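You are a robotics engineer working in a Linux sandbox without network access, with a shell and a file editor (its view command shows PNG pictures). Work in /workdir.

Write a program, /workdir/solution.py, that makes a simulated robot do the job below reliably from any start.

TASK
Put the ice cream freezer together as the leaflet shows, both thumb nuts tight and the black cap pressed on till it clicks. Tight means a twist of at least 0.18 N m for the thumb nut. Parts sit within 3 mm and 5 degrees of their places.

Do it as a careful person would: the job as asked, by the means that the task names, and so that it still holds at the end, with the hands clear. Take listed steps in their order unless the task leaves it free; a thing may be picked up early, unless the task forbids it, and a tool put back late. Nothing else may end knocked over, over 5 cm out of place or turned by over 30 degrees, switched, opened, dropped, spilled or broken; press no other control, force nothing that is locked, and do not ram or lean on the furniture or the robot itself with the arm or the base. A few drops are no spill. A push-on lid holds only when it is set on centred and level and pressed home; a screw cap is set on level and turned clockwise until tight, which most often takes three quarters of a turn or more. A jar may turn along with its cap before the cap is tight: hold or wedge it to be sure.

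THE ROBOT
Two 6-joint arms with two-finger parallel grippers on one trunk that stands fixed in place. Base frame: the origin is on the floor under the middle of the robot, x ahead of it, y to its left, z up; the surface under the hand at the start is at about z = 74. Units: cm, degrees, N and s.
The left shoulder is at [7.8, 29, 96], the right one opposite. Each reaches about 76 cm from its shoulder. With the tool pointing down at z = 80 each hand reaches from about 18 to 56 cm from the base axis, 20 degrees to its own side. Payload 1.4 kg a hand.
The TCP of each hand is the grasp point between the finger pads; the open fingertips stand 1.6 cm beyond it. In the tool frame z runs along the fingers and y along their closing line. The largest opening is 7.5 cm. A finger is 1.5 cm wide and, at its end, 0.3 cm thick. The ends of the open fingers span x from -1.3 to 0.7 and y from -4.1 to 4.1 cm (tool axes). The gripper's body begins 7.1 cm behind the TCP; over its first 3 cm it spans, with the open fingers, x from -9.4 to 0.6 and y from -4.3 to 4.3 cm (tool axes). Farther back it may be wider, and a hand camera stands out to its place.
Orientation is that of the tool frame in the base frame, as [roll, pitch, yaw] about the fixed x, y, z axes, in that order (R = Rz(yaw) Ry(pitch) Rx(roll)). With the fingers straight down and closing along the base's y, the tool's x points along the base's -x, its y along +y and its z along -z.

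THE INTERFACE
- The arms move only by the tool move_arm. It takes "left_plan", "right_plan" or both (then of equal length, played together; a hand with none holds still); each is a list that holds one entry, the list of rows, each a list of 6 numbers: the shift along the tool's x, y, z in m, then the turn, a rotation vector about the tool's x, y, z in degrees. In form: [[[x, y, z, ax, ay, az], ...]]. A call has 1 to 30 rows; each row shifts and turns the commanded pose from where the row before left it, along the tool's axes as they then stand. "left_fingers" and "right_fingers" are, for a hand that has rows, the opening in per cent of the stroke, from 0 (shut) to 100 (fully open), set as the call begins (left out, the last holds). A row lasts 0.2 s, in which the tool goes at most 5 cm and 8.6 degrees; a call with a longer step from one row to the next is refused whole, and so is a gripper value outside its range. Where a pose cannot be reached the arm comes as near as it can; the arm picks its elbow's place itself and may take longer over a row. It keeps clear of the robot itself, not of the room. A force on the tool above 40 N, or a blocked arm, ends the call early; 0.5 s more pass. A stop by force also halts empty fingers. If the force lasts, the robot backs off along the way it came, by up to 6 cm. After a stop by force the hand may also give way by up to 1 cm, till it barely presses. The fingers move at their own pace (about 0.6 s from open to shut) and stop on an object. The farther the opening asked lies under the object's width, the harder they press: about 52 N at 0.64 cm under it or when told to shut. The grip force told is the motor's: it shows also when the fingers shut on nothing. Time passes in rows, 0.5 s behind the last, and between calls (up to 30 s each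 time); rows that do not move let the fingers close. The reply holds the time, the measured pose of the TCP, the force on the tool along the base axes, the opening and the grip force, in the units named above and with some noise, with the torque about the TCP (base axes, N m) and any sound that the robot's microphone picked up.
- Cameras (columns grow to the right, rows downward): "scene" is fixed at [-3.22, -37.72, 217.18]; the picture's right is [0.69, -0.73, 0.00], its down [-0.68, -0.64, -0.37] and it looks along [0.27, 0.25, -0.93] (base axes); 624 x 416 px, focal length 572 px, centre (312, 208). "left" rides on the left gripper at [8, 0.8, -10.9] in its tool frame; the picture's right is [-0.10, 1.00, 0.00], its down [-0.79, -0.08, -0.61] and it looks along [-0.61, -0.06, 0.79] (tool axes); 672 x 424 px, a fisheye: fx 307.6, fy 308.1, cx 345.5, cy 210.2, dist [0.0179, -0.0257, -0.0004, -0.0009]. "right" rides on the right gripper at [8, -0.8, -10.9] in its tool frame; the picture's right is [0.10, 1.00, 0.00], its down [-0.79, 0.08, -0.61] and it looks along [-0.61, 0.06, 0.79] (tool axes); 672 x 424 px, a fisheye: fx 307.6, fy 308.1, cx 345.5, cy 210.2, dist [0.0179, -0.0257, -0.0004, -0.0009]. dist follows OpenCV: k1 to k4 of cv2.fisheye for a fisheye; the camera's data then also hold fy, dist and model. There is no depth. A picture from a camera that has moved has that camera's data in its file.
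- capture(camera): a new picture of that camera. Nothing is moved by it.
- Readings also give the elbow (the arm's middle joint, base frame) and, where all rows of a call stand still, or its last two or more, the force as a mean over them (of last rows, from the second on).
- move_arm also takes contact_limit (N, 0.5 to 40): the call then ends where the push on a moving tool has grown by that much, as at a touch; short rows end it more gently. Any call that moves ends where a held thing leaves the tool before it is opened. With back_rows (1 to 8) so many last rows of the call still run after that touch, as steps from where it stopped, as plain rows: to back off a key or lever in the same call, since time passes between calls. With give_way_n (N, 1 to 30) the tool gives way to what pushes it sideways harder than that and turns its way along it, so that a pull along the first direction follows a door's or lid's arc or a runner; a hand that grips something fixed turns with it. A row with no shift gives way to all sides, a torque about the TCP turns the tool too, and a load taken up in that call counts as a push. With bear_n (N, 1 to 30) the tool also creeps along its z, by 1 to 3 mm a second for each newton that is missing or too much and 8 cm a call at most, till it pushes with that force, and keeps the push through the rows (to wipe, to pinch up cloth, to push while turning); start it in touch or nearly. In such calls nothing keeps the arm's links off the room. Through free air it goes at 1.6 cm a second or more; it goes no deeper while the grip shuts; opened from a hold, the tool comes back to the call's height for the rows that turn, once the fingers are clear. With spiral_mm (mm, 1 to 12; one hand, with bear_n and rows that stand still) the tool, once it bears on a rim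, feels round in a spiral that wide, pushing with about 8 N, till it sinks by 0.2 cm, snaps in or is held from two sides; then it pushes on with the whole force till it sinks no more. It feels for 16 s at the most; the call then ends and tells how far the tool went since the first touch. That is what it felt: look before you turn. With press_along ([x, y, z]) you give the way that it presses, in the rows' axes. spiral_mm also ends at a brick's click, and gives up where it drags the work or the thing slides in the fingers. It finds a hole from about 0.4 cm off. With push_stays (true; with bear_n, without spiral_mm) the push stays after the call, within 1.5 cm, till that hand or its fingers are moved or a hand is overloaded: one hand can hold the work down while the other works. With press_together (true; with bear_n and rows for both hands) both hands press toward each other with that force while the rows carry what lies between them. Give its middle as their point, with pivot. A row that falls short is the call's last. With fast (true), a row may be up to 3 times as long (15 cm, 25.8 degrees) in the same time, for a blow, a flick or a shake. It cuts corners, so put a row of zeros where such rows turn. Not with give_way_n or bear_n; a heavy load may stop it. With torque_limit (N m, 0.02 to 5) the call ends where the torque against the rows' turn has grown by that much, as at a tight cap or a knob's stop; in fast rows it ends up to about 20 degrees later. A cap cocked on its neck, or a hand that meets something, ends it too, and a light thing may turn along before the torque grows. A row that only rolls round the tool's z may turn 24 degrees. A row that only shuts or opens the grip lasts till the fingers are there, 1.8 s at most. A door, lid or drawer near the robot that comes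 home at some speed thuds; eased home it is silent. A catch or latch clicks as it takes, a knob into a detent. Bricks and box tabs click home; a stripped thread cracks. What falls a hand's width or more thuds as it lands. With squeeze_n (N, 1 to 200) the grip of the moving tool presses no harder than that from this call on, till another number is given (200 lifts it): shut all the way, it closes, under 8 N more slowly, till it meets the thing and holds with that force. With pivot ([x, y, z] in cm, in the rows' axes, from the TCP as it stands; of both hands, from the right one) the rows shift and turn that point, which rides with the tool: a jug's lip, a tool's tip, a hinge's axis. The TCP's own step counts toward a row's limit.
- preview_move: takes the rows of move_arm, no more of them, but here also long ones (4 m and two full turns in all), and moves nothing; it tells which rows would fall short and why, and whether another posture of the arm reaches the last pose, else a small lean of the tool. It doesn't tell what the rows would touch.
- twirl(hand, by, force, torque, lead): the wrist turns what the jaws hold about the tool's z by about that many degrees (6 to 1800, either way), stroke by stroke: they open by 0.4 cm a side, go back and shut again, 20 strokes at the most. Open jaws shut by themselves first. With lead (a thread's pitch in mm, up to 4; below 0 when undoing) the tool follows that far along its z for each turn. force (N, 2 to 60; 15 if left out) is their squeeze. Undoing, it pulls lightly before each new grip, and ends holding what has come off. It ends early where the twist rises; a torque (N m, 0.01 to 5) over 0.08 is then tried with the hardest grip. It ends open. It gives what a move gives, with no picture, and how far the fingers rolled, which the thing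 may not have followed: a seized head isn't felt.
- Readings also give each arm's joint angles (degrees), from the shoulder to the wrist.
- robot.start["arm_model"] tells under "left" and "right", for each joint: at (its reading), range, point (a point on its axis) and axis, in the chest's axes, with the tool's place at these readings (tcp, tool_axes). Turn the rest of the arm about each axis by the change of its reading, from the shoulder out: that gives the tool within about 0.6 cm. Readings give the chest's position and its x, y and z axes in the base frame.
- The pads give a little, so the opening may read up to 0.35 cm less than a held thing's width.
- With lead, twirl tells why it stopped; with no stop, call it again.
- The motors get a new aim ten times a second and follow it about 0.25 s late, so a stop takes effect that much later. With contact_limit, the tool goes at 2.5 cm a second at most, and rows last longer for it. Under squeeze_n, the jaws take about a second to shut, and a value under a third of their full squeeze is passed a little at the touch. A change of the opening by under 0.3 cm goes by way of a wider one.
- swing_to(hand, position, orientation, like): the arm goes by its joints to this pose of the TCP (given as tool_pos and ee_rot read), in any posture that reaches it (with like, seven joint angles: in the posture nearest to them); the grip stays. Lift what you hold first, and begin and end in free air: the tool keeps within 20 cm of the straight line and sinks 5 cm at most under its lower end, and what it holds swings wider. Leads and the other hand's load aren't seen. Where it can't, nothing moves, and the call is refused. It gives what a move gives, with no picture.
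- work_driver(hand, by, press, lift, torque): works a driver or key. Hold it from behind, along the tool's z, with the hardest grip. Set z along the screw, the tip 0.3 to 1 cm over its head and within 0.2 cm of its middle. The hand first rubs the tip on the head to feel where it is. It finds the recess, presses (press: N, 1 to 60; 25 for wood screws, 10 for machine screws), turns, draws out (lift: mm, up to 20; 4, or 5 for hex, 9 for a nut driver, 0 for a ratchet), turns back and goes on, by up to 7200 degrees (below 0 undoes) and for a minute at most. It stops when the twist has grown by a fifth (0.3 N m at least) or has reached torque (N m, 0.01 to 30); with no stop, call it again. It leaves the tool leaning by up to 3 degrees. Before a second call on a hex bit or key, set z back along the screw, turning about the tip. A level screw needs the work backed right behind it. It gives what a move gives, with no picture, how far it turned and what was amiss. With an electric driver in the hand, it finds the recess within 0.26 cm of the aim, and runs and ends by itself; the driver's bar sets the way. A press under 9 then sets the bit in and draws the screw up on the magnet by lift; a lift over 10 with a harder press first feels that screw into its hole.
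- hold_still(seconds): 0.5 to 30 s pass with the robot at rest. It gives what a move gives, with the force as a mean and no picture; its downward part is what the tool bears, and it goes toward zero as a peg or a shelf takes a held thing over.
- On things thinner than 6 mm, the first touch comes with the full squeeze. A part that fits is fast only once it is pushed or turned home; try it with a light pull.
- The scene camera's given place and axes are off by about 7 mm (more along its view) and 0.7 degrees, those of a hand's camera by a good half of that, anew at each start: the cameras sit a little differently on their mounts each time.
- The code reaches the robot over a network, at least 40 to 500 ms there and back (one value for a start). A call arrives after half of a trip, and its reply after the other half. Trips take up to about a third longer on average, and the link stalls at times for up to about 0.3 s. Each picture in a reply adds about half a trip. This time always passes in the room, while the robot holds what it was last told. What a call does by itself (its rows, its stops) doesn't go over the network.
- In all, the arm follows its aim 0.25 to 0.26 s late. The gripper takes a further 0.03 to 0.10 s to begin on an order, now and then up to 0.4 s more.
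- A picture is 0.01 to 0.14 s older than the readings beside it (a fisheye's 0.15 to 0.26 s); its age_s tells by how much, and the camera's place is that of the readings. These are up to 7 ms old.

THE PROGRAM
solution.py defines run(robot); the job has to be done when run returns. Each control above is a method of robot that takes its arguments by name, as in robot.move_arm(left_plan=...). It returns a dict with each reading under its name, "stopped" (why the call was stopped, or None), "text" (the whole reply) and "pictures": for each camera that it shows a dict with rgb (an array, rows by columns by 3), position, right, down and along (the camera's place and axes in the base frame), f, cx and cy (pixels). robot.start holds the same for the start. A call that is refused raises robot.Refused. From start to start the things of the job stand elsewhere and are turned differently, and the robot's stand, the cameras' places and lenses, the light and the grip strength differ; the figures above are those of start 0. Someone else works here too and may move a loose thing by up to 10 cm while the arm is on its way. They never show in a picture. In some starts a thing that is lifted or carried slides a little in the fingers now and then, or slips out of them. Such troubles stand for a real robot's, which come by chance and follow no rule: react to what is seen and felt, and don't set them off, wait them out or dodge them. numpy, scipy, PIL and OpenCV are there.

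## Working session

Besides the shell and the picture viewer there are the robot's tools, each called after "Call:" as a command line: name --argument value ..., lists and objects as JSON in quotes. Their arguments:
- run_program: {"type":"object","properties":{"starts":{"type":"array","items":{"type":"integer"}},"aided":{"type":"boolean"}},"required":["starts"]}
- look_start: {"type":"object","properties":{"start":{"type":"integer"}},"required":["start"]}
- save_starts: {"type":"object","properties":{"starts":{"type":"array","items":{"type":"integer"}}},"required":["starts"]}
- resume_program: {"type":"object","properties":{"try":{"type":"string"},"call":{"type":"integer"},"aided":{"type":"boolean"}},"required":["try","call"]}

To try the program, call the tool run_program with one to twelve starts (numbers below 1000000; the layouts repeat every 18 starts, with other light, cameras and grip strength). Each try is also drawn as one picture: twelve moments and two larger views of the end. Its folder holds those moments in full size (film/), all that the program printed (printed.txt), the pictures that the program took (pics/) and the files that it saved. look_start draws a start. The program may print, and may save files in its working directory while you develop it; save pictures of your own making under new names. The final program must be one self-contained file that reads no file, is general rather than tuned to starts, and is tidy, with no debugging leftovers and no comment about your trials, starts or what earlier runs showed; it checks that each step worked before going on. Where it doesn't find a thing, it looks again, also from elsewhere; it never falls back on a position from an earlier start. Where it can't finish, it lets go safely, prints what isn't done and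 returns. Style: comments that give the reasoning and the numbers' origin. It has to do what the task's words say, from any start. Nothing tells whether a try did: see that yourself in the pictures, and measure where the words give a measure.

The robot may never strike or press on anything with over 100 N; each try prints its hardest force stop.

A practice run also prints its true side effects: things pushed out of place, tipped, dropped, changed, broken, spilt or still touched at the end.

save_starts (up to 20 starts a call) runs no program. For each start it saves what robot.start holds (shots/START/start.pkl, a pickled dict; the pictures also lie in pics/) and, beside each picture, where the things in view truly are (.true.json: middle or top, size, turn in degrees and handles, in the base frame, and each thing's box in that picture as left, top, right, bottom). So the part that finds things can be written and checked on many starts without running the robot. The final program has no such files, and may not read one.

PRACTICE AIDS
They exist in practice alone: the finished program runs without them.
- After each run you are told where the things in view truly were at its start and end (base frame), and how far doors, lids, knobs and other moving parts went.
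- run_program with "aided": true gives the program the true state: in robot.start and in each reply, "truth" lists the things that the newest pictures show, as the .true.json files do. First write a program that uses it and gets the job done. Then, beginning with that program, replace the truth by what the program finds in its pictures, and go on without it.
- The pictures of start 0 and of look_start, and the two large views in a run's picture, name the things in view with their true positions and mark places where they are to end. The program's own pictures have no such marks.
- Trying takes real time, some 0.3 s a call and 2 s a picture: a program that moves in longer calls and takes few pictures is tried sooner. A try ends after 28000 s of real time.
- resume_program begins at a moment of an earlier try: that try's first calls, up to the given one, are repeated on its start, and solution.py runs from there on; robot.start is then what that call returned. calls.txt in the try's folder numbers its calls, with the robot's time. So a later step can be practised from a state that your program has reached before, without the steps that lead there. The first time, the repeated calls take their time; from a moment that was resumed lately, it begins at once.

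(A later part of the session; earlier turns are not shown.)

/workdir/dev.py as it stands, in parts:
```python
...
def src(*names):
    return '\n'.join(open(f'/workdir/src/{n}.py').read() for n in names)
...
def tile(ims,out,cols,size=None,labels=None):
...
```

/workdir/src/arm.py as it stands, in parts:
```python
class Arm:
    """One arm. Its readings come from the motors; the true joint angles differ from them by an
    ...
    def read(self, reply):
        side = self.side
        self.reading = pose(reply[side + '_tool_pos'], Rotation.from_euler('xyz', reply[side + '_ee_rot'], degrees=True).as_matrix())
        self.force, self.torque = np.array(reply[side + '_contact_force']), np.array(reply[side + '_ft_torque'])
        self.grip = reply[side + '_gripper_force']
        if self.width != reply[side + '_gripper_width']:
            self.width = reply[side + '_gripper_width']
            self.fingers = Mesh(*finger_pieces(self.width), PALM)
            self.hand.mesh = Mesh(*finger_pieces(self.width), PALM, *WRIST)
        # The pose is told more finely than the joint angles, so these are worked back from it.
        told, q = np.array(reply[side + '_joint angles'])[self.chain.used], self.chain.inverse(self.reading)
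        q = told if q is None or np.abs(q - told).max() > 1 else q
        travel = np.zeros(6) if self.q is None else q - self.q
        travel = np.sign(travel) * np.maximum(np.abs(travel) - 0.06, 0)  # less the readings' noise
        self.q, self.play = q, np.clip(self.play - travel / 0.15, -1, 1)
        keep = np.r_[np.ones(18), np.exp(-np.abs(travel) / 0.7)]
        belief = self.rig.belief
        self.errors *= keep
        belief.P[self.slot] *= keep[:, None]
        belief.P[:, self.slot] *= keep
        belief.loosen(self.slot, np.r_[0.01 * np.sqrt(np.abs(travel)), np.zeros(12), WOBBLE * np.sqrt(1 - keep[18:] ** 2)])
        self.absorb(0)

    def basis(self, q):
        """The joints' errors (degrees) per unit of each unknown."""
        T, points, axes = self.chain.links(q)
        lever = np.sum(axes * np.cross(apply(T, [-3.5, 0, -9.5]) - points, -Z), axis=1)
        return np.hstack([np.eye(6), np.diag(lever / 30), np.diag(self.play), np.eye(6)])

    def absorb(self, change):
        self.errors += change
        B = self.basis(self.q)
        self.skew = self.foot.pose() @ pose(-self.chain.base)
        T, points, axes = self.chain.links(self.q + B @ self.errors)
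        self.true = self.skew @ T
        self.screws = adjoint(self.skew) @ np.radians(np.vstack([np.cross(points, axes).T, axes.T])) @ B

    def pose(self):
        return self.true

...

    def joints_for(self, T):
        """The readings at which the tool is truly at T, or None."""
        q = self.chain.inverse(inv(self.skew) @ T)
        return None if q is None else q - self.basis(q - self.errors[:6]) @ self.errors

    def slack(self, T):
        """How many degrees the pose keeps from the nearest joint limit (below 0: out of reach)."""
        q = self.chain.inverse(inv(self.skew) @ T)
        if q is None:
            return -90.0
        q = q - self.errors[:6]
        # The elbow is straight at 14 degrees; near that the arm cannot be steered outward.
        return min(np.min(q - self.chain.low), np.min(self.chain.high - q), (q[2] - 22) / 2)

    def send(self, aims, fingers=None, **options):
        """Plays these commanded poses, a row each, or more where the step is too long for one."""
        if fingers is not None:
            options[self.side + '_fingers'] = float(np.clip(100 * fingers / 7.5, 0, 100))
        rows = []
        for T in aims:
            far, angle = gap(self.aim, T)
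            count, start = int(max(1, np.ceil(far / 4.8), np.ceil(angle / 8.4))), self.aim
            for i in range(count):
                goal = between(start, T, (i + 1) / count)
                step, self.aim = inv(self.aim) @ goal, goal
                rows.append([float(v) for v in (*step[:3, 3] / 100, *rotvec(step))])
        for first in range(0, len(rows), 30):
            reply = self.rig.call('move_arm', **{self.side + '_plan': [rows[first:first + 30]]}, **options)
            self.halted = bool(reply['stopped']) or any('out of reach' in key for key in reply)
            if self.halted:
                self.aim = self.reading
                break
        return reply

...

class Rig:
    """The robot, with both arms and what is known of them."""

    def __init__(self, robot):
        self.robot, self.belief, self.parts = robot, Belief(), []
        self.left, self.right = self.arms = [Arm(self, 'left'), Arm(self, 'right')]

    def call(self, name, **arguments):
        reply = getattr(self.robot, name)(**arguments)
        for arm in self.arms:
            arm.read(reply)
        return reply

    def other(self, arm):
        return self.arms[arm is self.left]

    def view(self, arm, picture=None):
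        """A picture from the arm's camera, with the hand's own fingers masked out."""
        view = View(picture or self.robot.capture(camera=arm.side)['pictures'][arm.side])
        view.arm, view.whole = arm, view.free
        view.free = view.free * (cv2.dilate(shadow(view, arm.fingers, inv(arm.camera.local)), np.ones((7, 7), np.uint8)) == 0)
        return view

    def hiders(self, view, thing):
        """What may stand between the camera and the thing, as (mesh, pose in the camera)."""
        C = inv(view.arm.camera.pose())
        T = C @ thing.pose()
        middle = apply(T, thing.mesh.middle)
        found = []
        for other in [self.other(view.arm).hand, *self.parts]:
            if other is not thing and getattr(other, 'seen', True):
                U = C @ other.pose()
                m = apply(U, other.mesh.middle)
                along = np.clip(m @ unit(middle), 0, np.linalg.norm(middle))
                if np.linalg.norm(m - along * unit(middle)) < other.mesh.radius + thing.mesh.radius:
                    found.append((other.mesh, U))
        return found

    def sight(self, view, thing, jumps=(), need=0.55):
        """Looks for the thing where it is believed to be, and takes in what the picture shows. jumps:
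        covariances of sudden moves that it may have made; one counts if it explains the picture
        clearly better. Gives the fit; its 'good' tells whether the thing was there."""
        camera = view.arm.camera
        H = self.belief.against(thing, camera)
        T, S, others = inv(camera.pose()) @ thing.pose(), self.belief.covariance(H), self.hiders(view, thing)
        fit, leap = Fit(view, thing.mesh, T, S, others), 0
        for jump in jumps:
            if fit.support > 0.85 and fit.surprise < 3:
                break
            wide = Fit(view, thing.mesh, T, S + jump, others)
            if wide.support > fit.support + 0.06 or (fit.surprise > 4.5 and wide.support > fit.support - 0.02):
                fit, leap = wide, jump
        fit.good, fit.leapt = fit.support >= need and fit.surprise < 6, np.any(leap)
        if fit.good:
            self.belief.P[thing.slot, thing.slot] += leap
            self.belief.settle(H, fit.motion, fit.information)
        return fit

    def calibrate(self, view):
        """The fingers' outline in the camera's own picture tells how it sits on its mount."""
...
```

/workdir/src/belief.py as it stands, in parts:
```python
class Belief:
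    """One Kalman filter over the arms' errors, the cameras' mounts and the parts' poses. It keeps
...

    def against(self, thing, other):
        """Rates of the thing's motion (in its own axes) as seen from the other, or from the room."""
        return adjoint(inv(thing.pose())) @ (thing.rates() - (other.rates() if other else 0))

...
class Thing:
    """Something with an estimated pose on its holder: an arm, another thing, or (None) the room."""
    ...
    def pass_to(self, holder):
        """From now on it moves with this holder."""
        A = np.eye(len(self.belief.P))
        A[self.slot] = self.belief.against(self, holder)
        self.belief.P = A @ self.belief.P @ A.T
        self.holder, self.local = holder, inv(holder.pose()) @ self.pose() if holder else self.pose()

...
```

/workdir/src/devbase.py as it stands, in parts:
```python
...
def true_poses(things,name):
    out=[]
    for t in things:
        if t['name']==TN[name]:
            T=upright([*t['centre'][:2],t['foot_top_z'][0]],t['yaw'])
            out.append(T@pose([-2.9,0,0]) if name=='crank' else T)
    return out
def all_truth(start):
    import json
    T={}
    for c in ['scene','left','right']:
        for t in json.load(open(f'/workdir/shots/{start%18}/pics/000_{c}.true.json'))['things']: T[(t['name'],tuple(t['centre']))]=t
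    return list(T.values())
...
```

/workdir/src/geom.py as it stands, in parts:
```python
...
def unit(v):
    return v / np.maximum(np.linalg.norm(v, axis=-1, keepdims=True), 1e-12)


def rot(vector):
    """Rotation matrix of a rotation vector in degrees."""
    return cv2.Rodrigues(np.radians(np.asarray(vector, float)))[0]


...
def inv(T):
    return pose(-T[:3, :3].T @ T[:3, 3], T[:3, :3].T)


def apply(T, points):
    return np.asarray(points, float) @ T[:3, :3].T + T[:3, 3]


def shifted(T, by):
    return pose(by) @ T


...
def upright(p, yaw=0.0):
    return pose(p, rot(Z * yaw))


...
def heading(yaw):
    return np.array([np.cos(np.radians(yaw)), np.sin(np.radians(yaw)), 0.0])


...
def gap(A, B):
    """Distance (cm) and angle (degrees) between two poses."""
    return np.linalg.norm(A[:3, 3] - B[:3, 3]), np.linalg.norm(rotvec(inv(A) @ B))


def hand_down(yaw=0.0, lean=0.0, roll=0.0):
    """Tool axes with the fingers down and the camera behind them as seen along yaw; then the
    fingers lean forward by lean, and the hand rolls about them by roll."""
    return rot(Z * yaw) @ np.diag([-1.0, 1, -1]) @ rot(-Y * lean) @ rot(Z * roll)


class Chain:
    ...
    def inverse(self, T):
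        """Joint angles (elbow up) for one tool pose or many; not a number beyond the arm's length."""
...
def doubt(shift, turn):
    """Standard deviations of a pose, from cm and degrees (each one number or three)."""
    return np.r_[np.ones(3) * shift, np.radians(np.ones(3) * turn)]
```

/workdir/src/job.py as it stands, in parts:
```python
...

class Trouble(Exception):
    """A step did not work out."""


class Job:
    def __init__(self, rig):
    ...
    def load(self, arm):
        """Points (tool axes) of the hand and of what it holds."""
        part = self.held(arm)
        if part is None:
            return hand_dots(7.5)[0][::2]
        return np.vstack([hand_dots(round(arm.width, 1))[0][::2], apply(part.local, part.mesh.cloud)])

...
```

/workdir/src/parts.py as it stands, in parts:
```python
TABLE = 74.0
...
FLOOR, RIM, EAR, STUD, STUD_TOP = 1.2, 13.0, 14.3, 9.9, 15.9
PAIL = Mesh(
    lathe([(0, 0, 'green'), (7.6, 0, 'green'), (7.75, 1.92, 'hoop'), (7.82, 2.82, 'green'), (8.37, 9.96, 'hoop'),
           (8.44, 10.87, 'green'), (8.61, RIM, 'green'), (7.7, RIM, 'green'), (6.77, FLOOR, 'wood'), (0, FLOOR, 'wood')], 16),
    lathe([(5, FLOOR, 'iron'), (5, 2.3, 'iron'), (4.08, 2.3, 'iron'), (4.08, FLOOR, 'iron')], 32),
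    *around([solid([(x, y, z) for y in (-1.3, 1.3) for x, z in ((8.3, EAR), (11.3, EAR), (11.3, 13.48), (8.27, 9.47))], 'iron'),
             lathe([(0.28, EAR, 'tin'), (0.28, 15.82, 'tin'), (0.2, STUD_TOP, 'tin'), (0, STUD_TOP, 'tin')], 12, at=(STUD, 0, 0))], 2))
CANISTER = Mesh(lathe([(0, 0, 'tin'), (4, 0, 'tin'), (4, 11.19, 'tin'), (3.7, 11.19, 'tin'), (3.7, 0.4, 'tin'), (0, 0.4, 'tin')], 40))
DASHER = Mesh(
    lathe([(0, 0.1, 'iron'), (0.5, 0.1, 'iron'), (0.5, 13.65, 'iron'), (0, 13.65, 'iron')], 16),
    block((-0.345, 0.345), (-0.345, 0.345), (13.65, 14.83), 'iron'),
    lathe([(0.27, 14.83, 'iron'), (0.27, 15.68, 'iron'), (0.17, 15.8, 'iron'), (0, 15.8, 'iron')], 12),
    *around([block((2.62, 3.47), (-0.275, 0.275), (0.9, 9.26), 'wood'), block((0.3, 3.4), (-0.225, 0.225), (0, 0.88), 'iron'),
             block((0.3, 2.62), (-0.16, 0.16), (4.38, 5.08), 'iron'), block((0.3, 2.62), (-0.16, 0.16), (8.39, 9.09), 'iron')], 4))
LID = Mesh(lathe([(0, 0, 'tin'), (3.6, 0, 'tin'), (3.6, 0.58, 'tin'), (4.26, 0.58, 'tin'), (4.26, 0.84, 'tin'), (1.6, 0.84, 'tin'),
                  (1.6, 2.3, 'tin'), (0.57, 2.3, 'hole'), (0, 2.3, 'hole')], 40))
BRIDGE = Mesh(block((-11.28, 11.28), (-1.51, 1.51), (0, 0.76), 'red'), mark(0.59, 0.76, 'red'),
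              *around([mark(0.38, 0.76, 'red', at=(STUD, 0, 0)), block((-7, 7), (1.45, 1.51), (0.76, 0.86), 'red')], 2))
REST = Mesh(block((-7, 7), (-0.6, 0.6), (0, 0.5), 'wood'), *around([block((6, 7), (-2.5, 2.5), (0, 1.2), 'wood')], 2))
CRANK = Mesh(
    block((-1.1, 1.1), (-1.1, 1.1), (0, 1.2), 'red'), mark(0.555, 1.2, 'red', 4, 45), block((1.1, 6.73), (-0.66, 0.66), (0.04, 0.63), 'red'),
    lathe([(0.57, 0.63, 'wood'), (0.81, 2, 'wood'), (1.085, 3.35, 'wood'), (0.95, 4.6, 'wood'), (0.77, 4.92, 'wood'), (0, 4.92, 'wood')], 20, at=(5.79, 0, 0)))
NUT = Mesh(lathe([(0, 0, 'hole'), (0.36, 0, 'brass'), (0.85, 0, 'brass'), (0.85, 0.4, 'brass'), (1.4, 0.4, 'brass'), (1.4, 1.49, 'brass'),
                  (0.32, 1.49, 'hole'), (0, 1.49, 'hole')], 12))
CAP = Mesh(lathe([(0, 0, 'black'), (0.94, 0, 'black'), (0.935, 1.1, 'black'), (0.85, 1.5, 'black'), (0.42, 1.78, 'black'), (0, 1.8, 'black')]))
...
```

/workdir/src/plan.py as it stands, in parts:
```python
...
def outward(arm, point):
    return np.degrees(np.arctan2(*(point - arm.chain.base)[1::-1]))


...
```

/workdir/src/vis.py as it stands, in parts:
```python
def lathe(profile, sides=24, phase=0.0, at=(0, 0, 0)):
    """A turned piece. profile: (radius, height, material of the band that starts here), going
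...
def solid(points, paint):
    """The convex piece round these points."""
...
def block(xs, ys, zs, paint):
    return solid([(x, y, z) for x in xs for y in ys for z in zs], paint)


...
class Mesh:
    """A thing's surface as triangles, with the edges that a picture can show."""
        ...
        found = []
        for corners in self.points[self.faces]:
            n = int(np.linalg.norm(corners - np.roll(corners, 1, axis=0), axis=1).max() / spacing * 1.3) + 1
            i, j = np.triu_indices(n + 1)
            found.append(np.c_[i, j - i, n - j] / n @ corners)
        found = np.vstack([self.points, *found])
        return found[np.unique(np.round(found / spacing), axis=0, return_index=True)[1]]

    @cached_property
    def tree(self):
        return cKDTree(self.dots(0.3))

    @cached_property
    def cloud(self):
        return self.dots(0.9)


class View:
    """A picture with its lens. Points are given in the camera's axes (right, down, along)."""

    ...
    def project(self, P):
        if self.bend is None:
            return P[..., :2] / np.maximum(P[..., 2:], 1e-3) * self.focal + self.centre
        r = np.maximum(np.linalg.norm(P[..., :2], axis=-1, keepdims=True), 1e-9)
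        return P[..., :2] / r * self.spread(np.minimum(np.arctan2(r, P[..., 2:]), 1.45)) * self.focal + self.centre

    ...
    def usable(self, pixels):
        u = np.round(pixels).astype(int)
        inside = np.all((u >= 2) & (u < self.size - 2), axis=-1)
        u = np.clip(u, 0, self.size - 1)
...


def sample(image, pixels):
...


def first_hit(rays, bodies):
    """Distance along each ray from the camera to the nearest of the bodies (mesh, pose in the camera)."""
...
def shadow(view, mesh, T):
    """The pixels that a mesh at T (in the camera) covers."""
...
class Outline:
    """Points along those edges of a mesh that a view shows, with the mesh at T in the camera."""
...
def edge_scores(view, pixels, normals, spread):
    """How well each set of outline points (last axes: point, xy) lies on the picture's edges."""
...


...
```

```bash
cd /workdir && cat > src/kinds.py <<'E'
LEANS, ALL_ROUND = range(-16, 57, 8), range(-176, 181, 4)


class Grip:
    """A way to pinch a part. point: the middle of what the pads cover, in the part's axes; overlap: how
    far they cover it. The fingers lean from the part's axis by lean, in the way of yaw, and by cant to
    the side. final: whether the part sits surely enough in this grip to be set in its place."""

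    def __init__(self, point, width, overlap, yaw, lean, cant, cost, final):
        self.point, self.width, self.final = np.array(point, float), width, final and abs(lean) <= 56
        self.cost = cost + (cant / 5) ** 2 + 0.01 * abs(lean) / 90
        self.awkward = (lean / 30) ** 2 + (lean < 0)
        R = rot(heading(yaw) * cant) @ hand_down(yaw, lean)
        # A finger widens to one side, which shifts the middle of a deep overlap.
        middle = R @ [0.1 - 0.25 * overlap * np.cos(np.radians(lean)) ** 2 * (overlap > 1.5), 0, 1.6 - overlap / 2]
        # Leaning fingertips go no deeper than straight ones.
        tips = np.array([(0.655, 0, 1.6), (-0.58, 0, 1.6)]) @ R[2] - middle[2]
        back = min(0, tips.min() + overlap / 2) + max(0, tips.max() - overlap / 2)
        self.tool = pose(self.point - middle - Z * back, R)


def grips(points, width, overlap, yaws=(0,), leans=LEANS, cants=(0,), cost=0.0, final=True):
    return [Grip(point, width, overlap, yaw, lean, cant, cost, final) for point in points for yaw in yaws for lean in leans for cant in cants]


class Kind:
    """A sort of part.

    paint: the colour that it is looked for by. turns: how many yaws of it are alike. downs: its sides,
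    other than the bottom, on which it can lie. seat: its height in the pail when home. gates: what it
    meets on its way down and must be in line with, as (part, height on that, play in cm)."""

    def __init__(self, mesh, paint, turns, downs=(), grips=(), seat=0.0, gates=()):
        self.mesh, self.paint, self.turns, self.grips, self.seat, self.gates = mesh, paint, turns, grips, seat, gates
        self.alike = np.array([upright((0, 0, 0), 360 * i / turns) for i in range(turns)])
        self.rests = []
        for down in (-Z, *downs):
            axis = unit(np.cross(down, -Z)) if abs(down[2]) < 1 else Y
            self.rests.append(self.on_table(pose(R=rot(axis * np.degrees(np.arccos(-unit(down)[2]))))))

    def on_table(self, T):
        """The part turned as at T, touching the table, with its middle over the origin."""
        return shifted(T, np.r_[-apply(T, self.mesh.middle)[:2], TABLE - apply(T, self.mesh.points)[:, 2].min()])

    def yaws(self, rest, step):
        """The different yaws of the part in that rest, about step degrees apart."""
        period = 360 / self.turns if abs(rest[2, 2]) > 0.9 else 360
        return np.linspace(0, period, max(1, round(period / step)), endpoint=False)


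ROUND = 24
KINDS = {
    'pail': Kind(PAIL, 'green', 2),
    'bridge': Kind(BRIDGE, 'red', 2, [], [
        *(g for x in (-4.5, -2.8, 0, 3.4, 4.5) for g in grips([(x, 0, 0.3)], 3.04, 1.2, cants=(0, -7, 7, -14, 14), cost=abs(x) / 4)),
        *(g for x in (-4.5, 0, 4.5) for g in grips([(x, 0, 0.55)], 3.04, 0.66, cants=(0, -7, 7), cost=2 + abs(x) / 4))],
        EAR, [('dasher', 15.8, 0.12), ('pail', STUD_TOP, 0.07)]),
    # Wider than the jaws open, so it is taken by its wall.
    'canister': Kind(CANISTER, 'tin', ROUND, [X], grips([(0, -3.85, 10.2), (0, 3.85, 10.2)], 0.5, 2.0, leans=range(-56, 57, 4)),
                     FLOOR, [('pail', RIM, 0.8), ('pail', 2.4, 0.08)]),
    'lid': Kind(LID, 'tin', ROUND, [], grips([(0, 0, 1.72)], 3.2, 1.2), FLOOR + 11.2 - 0.6, [('dasher', 15.8, 0.1), ('canister', 11.2, 0.08)]),
    'dasher': Kind(DASHER, 'wood', 4, [X + Y], [
        *grips([(0, 0, 12.4)], 1.0, 2.4, (0, 15, 30, 60, 75)), *grips([(0, 0, 12.4)], 1.0, 2.4, (45,), range(-96, 97, 4))],
        FLOOR + 0.4, [('canister', 11.2, 0.1)]),
    'crank': Kind(CRANK, 'red', 1, [Y, -Y], [
        *grips([(0, 0, 0.72)], 2.2, 1.0, cants=(0, -7, 7)), *grips([(0, 0, 0.72)], 2.2, 1.0, (180,), cants=(0, -7, 7), cost=0.7),
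        *grips([(5.79, 0, 3.5)], 2.15, 1.5, (0, 30, 60, 120, 150, 180, 210, 240, 300, 330), cost=1, final=False),
        *grips([(5.79, 0, 3.5)], 2.15, 1.5, (90, 270), range(-112, 113, 4), cost=1, final=False)],
        15.25, [('dasher', 15.8, 0.1), ('dasher', 14.83, 0.06)]),
    'nut': Kind(NUT, 'brass', 12, [heading(15), Z], grips([(0, 0, 0.97)], 2.7, 1.05, (15,), ALL_ROUND), EAR + 0.8, [('pail', STUD_TOP, 0.06)]),
    'cap': Kind(CAP, 'black', ROUND, [X], grips([(0, 0, 0.9)], 1.9, 1.2, leans=range(-112, 113, 4)), 16.45, [('dasher', 15.8, 0.06)]),
    'rest': Kind(REST, 'wood', 2),
}
KINDS['bridge'].rests.insert(0, shifted(KINDS['bridge'].rests[0], Z * 1.2))  # on its wooden rest


class Part(Thing):
    """seen: whether its pose is known. home: whether it has been seen in its place."""

    def __init__(self, belief, name):
        self.kind, self.seen, self.home, self.grip, self.stud = KINDS[name], False, False, None, 0.0
        super().__init__(belief, name, self.kind.mesh)

    def middle(self):
        return apply(self.pose(), self.mesh.middle)
E
cat > src/search.py <<'E'
# Colours against the table's, as bounds on log(red / green), log(blue / green) and log(brightness).
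PAINTS = {
    'red': ((0.38, 3), (-0.45, 0.5), (-2.4, 0)), 'green': ((-2, -0.17), (-0.6, 0.05), (-2.6, 0)),
    'brass': ((0.05, 0.42), (-1.6, -0.4), (-1.8, 0.2)), 'wood': ((0.08, 0.45), (-0.6, -0.1), (-1.7, 0.1)),
    'black': ((-0.14, 0.14), (-0.12, 0.22), (-3, -0.8)), 'iron': ((-0.1, 0.1), (-0.08, 0.2), (-1.7, -0.4)),
    'tin': ((-0.12, 0.08), (0.035, 0.35), (-1.8, 0.6))}
REACH = np.stack(np.meshgrid(np.arange(17, 80), np.arange(-52, 72), TABLE), axis=-1)[:, :, 0]  # the table within the arms' reach, by cm


def colour_features(view):
    L = np.log(view.tone + 6)
    return np.dstack([L[..., 0] - L[..., 1], L[..., 2] - L[..., 1], L.mean(axis=2)])


def table_colour(view):
    """The median over the table's middle, which is mostly bare."""
    pixels = view.project(apply(inv(view.camera.pose()), REACH[17:-17, 6:-20].reshape(-1, 3)))
    return np.median(sample(colour_features(view), pixels[view.usable(pixels)]), axis=0)[0:3]


def paint_map(view, paint):
    """How well each pixel has that colour, from 0 to 1."""
    if paint not in view.maps:
        low, high = np.array(PAINTS[paint], np.float32).T
        f = colour_features(view) - view.table
        inside = np.minimum(f - low, high - f) / np.float32([0.05, 0.05, 0.2])
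        view.maps[paint] = np.clip(0.5 + inside.min(axis=2), 0, 1).astype(np.float32) * view.free
    return view.maps[paint]


def sightings(view, kind, rests, known, places, most=14):
    """Where the picture may show a part of this kind lying in one of the rests, as (score, pose). Round
    each patch of its colour the part is tried at every shift and yaw, and scored by how well its outline
    lies on edges and its faces have their colours. known: bodies in the camera that are accounted for."""
    mesh, C, found = kind.mesh, inv(view.camera.pose()), []
    key = paint_map(view, kind.paint).copy()
    for body in known:
        key[cv2.dilate(shadow(view, *body), np.ones((3, 3), np.uint8)) > 0] = 0
    step, reach = np.clip(mesh.radius / 12, 0.25, 0.8), 0.7 + 0.45 * mesh.radius
    shifts = np.stack(np.meshgrid(*[np.arange(-int(reach / step), int(reach / step) + 1) * step] * 2, 0), axis=-1).reshape(-1, 3)
    spots, faces = mesh.spots
    for rest in rests:
        # The colour's share round each place, seen at the height where the part has it.
        height = apply(rest, spots[mesh.paints[faces] == kind.paint])[:, 2].mean() - TABLE
        fine = cv2.resize(REACH, None, fx=3, fy=3) + Z * height
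        pixels = view.project(apply(C, fine))
        share = cv2.GaussianBlur(sample(key, pixels) * view.usable(pixels), (0, 0), 1.4 * mesh.radius)
        peaks = (share > 0.035) & (share == cv2.dilate(share, np.ones((2 * int(1.5 * mesh.radius) + 1,) * 2))) & places(fine)
        for peak in fine[peaks][np.argsort(-share[peaks])[:most]]:
            spread = int(np.clip(round(0.55 * step * view.focal[0] / np.linalg.norm(apply(C, peak))), 1, 4))
            best = 0, None
            for yaw in kind.yaws(rest, np.degrees(1.8 * step / np.linalg.norm(mesh.half[:2] if rest[2, 2] > 0.9 else mesh.radius)) if kind.turns < 12 or rest[2, 2] < 0.9 else 360):
                T = upright([*peak[:2], 0], yaw) @ rest
                outline = Outline(view, mesh, C @ T, known, spacing=max(2.5, 1.8 * spread))
                skin = apply(C @ T, spots)
                shown = (first_hit(unit(skin), [(mesh, C @ T), *known]) > np.linalg.norm(skin, axis=1) - 0.05) & view.usable(view.project(skin))
                if outline.strong.sum() < 8 or shown.sum() < 12:
                    continue
                moves = (shifts @ C[:3, :3].T)[:, None]
                edges = edge_scores(view, view.project(apply(C @ T, outline.points[outline.strong]) + moves), outline.normals[outline.strong], spread)
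                colours = []
                for paint in set(mesh.paints[faces[shown]]) & {kind.paint, 'wood', 'iron'}:
                    values = sample(key if paint == kind.paint else paint_map(view, paint), view.project(skin[shown & (mesh.paints[faces] == paint)] + moves))
                    colours.append(values)
                if colours:
                    scores = edges * np.sqrt(np.hstack(colours).mean(axis=1))
                    if scores.max() > best[0]:
                        best = scores.max(), shifted(T, shifts[scores.argmax()])
            if best[0] > 0.15:
                found.append(best)
    return found
E
python3 - <<'E'
s=open('/workdir/src/vis.py').read()
s=s.replace('''    @cached_property
    def cloud(self):''','''    @cached_property
    def spots(self):
        """Some points spread evenly over the surface, and the face that each lies on."""
        a, b, c = self.points[self.faces].transpose(1, 0, 2)
        areas = np.cumsum(np.linalg.norm(np.cross(b - a, c - a), axis=1))
        faces = np.searchsorted(areas, np.linspace(0, areas[-1], 162)[1:-1])
        shares = np.random.default_rng(0).dirichlet([1, 1, 1], len(faces))
        return np.einsum('ni,nij->nj', shares, self.points[self.faces[faces]]), faces

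    @cached_property
    def cloud(self):''')
open('/workdir/src/vis.py','w').write(s)
s=open('/workdir/src/belief.py').read()
s=s.replace('''    def against(self, thing, other):''','''    def saved(self):
        return self.P.copy(), [dict(vars(member)) for member in self.members]

    def restore(self, saved):
        self.P = saved[0].copy()
        for member, state in zip(self.members, saved[1]):
            vars(member).update(state)

    def against(self, thing, other):''')
open('/workdir/src/belief.py','w').write(s)
s=open('/workdir/src/arm.py').read()
s=s.replace("        self.errors *= keep\n","        self.errors = self.errors * keep\n").replace("        self.errors += change\n","        self.errors = self.errors + change\n")
s=s.replace("q = told if q is None or np.abs(q - told).max() > 1 else q","q = q if np.abs(q - told).max() < 1 else told")
old=s[s.index("    def joints_for(self, T):"):s.index("    def send(self")]
new='''    def joints_for(self, T):
        """The readings at which the tool is truly at T."""
        q = self.chain.inverse(inv(self.skew) @ T)
        if np.isnan(q).any():
            raise Trouble('a pose lies beyond the %s arm' % self.side)
        return q - self.basis(q - self.errors[:6]) @ self.errors

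    def posture(self, T):
        """For one pose or many: the readings there, roughly, and how many degrees they keep from the
        nearest joint limit (below 0: out of reach)."""
        q = np.nan_to_num(self.chain.inverse(inv(self.skew) @ T), nan=-999) - self.errors[:6]
        # The elbow is straight at 14 degrees; near that the arm cannot be steered outward.
        return q, np.minimum(np.minimum(q - self.chain.low, self.chain.high - q).min(axis=-1), (q[..., 2] - 22) / 2)

    def slack(self, T):
        return self.posture(T)[1]

    def bodies(self):
        """The hand and, as stout blocks, the links: (mesh, pose)."""
        joints = apply(self.skew, self.chain.links(self.q)[1])
        corners = block(*[(-4.3, 4.3)] * 3, 'black')[0]
        links = Mesh(*(solid(np.vstack([a + corners, b + corners]), 'black') for a, b in zip(joints, joints[1:])))
        return [(self.hand.mesh, self.pose()), (links, np.eye(4))]

'''
s=s.replace(old,new)
s='''class Trouble(Exception):
    """A step did not work out."""


'''+s
old=s[s.index("class Rig:"):s.index("    def sight(self")]
new='''class Rig:
    """The robot, with both arms, its cameras and what is known of them."""

    def __init__(self, robot):
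        self.robot, self.belief, self.parts, self.tables = robot, Belief(), [], {}
        self.left, self.right = self.arms = [Arm(self, 'left'), Arm(self, 'right')]
        self.scene = Thing(self.belief, 'scene camera', None, None, View(robot.start['pictures']['scene']).pose, doubt((0.7, 0.7, 1.5), 0.7))

    def call(self, name, **arguments):
        reply = getattr(self.robot, name)(**arguments)
        for arm in self.arms:
            arm.read(reply)
        return reply

    def other(self, arm):
        return self.arms[arm is self.left]

    def view(self, arm, pictures=None):
        """A picture from the arm's camera or (None) the scene's, with the robot itself masked out."""
        name = arm.side if arm else 'scene'
        view = View((pictures or self.robot.capture(camera=name)['pictures'])[name])
        view.arm, view.camera, view.whole = arm, arm.camera if arm else self.scene, view.free
        C = inv(view.camera.pose())
        bodies = [body for other in self.arms for body in ([(arm.fingers, arm.pose())] if other is arm else other.bodies())]
        view.free = view.free * (cv2.dilate(sum(shadow(view, mesh, C @ T) for mesh, T in bodies), np.ones((7, 7), np.uint8)) == 0)
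        if name not in self.tables:
            self.tables[name] = table_colour(view)
        view.table = self.tables[name]
        return view

    def kept(self, view):
        """Lets the view stay of use when the arm has moved on: the filter keeps where its camera was."""
        if view.arm:
            view.camera = Thing(self.belief, 'earlier camera', None, view.camera)
            view.camera.pass_to(None)
        return view

    def hiders(self, view, thing):
        """What may stand between the camera and the thing, as (mesh, pose in the camera)."""
        C = inv(view.camera.pose())
        middle = apply(C @ thing.pose(), thing.mesh.middle)
        found = []
        for other in self.parts:
            if other is not thing and other.seen:
                U = C @ other.pose()
                m = apply(U, other.mesh.middle)
                along = np.clip(m @ unit(middle), 0, np.linalg.norm(middle))
                if np.linalg.norm(m - along * unit(middle)) < other.mesh.radius + thing.mesh.radius:
                    found.append((other.mesh, U))
        return found

'''
s=s.replace(old,new).replace("        camera = view.arm.camera\n","        camera = view.camera\n")
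open('/workdir/src/arm.py','w').write(s)
s=open('/workdir/src/devbase.py').read()
s=s.replace("inv(view.arm.camera.pose())","inv(view.camera.pose())")
open('/workdir/src/devbase.py','w').write(s)
E
cat > t23.py <<'E'
# raw sightings on the start pictures: rank and score of the true one
from dev import *
exec(src('geom','vis','belief','parts','search','arm','kinds','devbase'))
for s in map(int,sys.argv[1:]):
    st=pickle.load(open(f'shots/{s}/start.pkl','rb'))
    class R: start=st;n=0
    rig=Rig(R);th=all_truth(s)
    for A in [None]+rig.arms:
        v=rig.view(A,st['pictures']);out=[];t=time.time()
        for n in ['pail','bridge','canister','lid','dasher','crank','nut','cap']:
            k=KINDS[n];f=sorted(sightings(v,k,k.rests[:1],[],lambda p:True),key=lambda x:-x[0]);tp=true_poses(th,n)
            out.append(n+' '+' '.join(f"{'*' if min(gap(T,U)[0] for U in tp)<4 else ''}{sc*100:.0f}" for sc,T in f[:4]))
        print(s,A.side[0] if A else 's',f'{time.time()-t:.0f}s',' | '.join(out))
E
python3 t23.py 0 1 2 3
```

```text
0 s 1s pail *76 | bridge *83 20 | canister 31 26 24 24 | lid 23 23 23 22 | dasher *46 18 | crank *49 32 30 20 | nut *61 *59 | cap 35 25 24 24
0 l 1s pail *66 | bridge *77 | canister 37 25 20 20 | lid *39 36 36 28 | dasher 41 37 30 22 | crank *55 27 26 18 | nut *62 | cap *65 33 27 27
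0 r 1s pail 28 | bridge 47 | canister 37 24 21 18 | lid 26 22 19 17 | dasher 40 *24 | crank *49 25 19 | nut *72 *35 | cap *49 37 33 28
1 s 1s pail *36 | bridge *81 19 | canister *55 52 33 26 | lid 70 *69 26 21 | dasher *44 26 26 18 | crank *34 29 28 19 | nut *61 *53 | cap 32 31 31 30
1 l 1s pail *64 | bridge *77 24 | canister 41 40 24 | lid  | dasher *51 38 17 | crank *62 30 29 | nut *72 | cap *68 29 28 20
1 r 1s pail *16 | bridge *63 | canister 61 25 22 20 | lid  | dasher 25 | crank *48 29 | nut *64 *22 | cap 28 28 28 28
2 s 1s pail *28 | bridge *67 18 | canister *53 33 27 27 | lid 61 *56 25 20 | dasher 20 19 18 | crank *54 31 20 | nut *59 | cap *59 43 37 31
2 l 1s pail *43 | bridge 82 42 | canister 32 26 25 22 | lid 54 48 31 27 | dasher *56 43 34 24 | crank 43 23 | nut 72 69 | cap 78 33 29 28
2 r 1s pail *32 | bridge *68 | canister 35 29 22 15 | lid 64 22 21 18 | dasher *51 32 17 | crank *59 27 | nut *64 *61 | cap 28 24 21 21
3 s 1s pail *74 | bridge *60 17 | canister *53 44 34 33 | lid 68 *56 25 24 | dasher *57 23 20 17 | crank *58 27 25 20 | nut *63 *54 | cap 40 20 18 18
3 l 1s pail 28 | bridge 65 33 20 | canister 26 23 18 18 | lid *69 46 24 18 | dasher 43 40 | crank 32 31 27 | nut 61 | cap 47 40 40 37
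3 r 2s pail *56 | bridge *87 18 | canister 41 34 19 | lid 60 55 37 24 | dasher 51 42 20 | crank *58 32 31 28 | nut *60 *57 | cap 34 33 31 27
```

```bash
cd /workdir && python3 - <<'E'
s=open('src/parts.py').read()
s=s.replace("lathe([(0, 0, 'tin'), (4, 0, 'tin'), (4, 11.19, 'tin'), (3.7, 11.19, 'tin')","lathe([(0, 0, 'mirror'), (4, 0, 'mirror'), (4, 11.19, 'mirror'), (3.7, 11.19, 'tin')")
open('src/parts.py','w').write(s)
E
cat > t24.py <<'E'
from dev import *
exec(src('geom','vis','belief','parts','search','arm','kinds','devbase'))
ims=[]
for s in map(int,sys.argv[1:]):
    st=pickle.load(open(f'shots/{s}/start.pkl','rb'))
    class R: start=st;n=0
    rig=Rig(R)
    for A in [None,rig.left]:
        v=rig.view(A,st['pictures']);m=np.zeros(v.rgb.shape,np.float32)
        for p,c in dict(red=(0,0,255),green=(0,255,0),brass=(0,255,255),wood=(0,90,160),black=(255,0,255),tin=(255,160,60)).items(): m+=paint_map(v,p)[...,None]*c
        m[v.free==0]=60
        ims+=[v.rgb[...,::-1].copy(),np.clip(m,0,255).astype(np.uint8)];print(s,v.table)
tile(ims,'v/m.png',4,size=(480,320))
E
python3 t24.py 0 1 2 4 7 12
```

```text
0 [ 0.16 -0.28  4.93]
0 [ 0.14 -0.25  5.09]
1 [ 0.09 -0.17  5.02]
1 [ 0.09 -0.15  5.12]
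2 [ 0.03 -0.13  5.11]
2 [ 0.08 -0.18  5.14]
4 [ 0.05 -0.2   4.51]
4 [ 0.05 -0.18  5.02]
7 [ 0.1  -0.29  4.74]
7 [ 0.1  -0.26  5.09]
12 [ 0.09 -0.18  5.22]
12 [ 0.07 -0.19  5.24]
```

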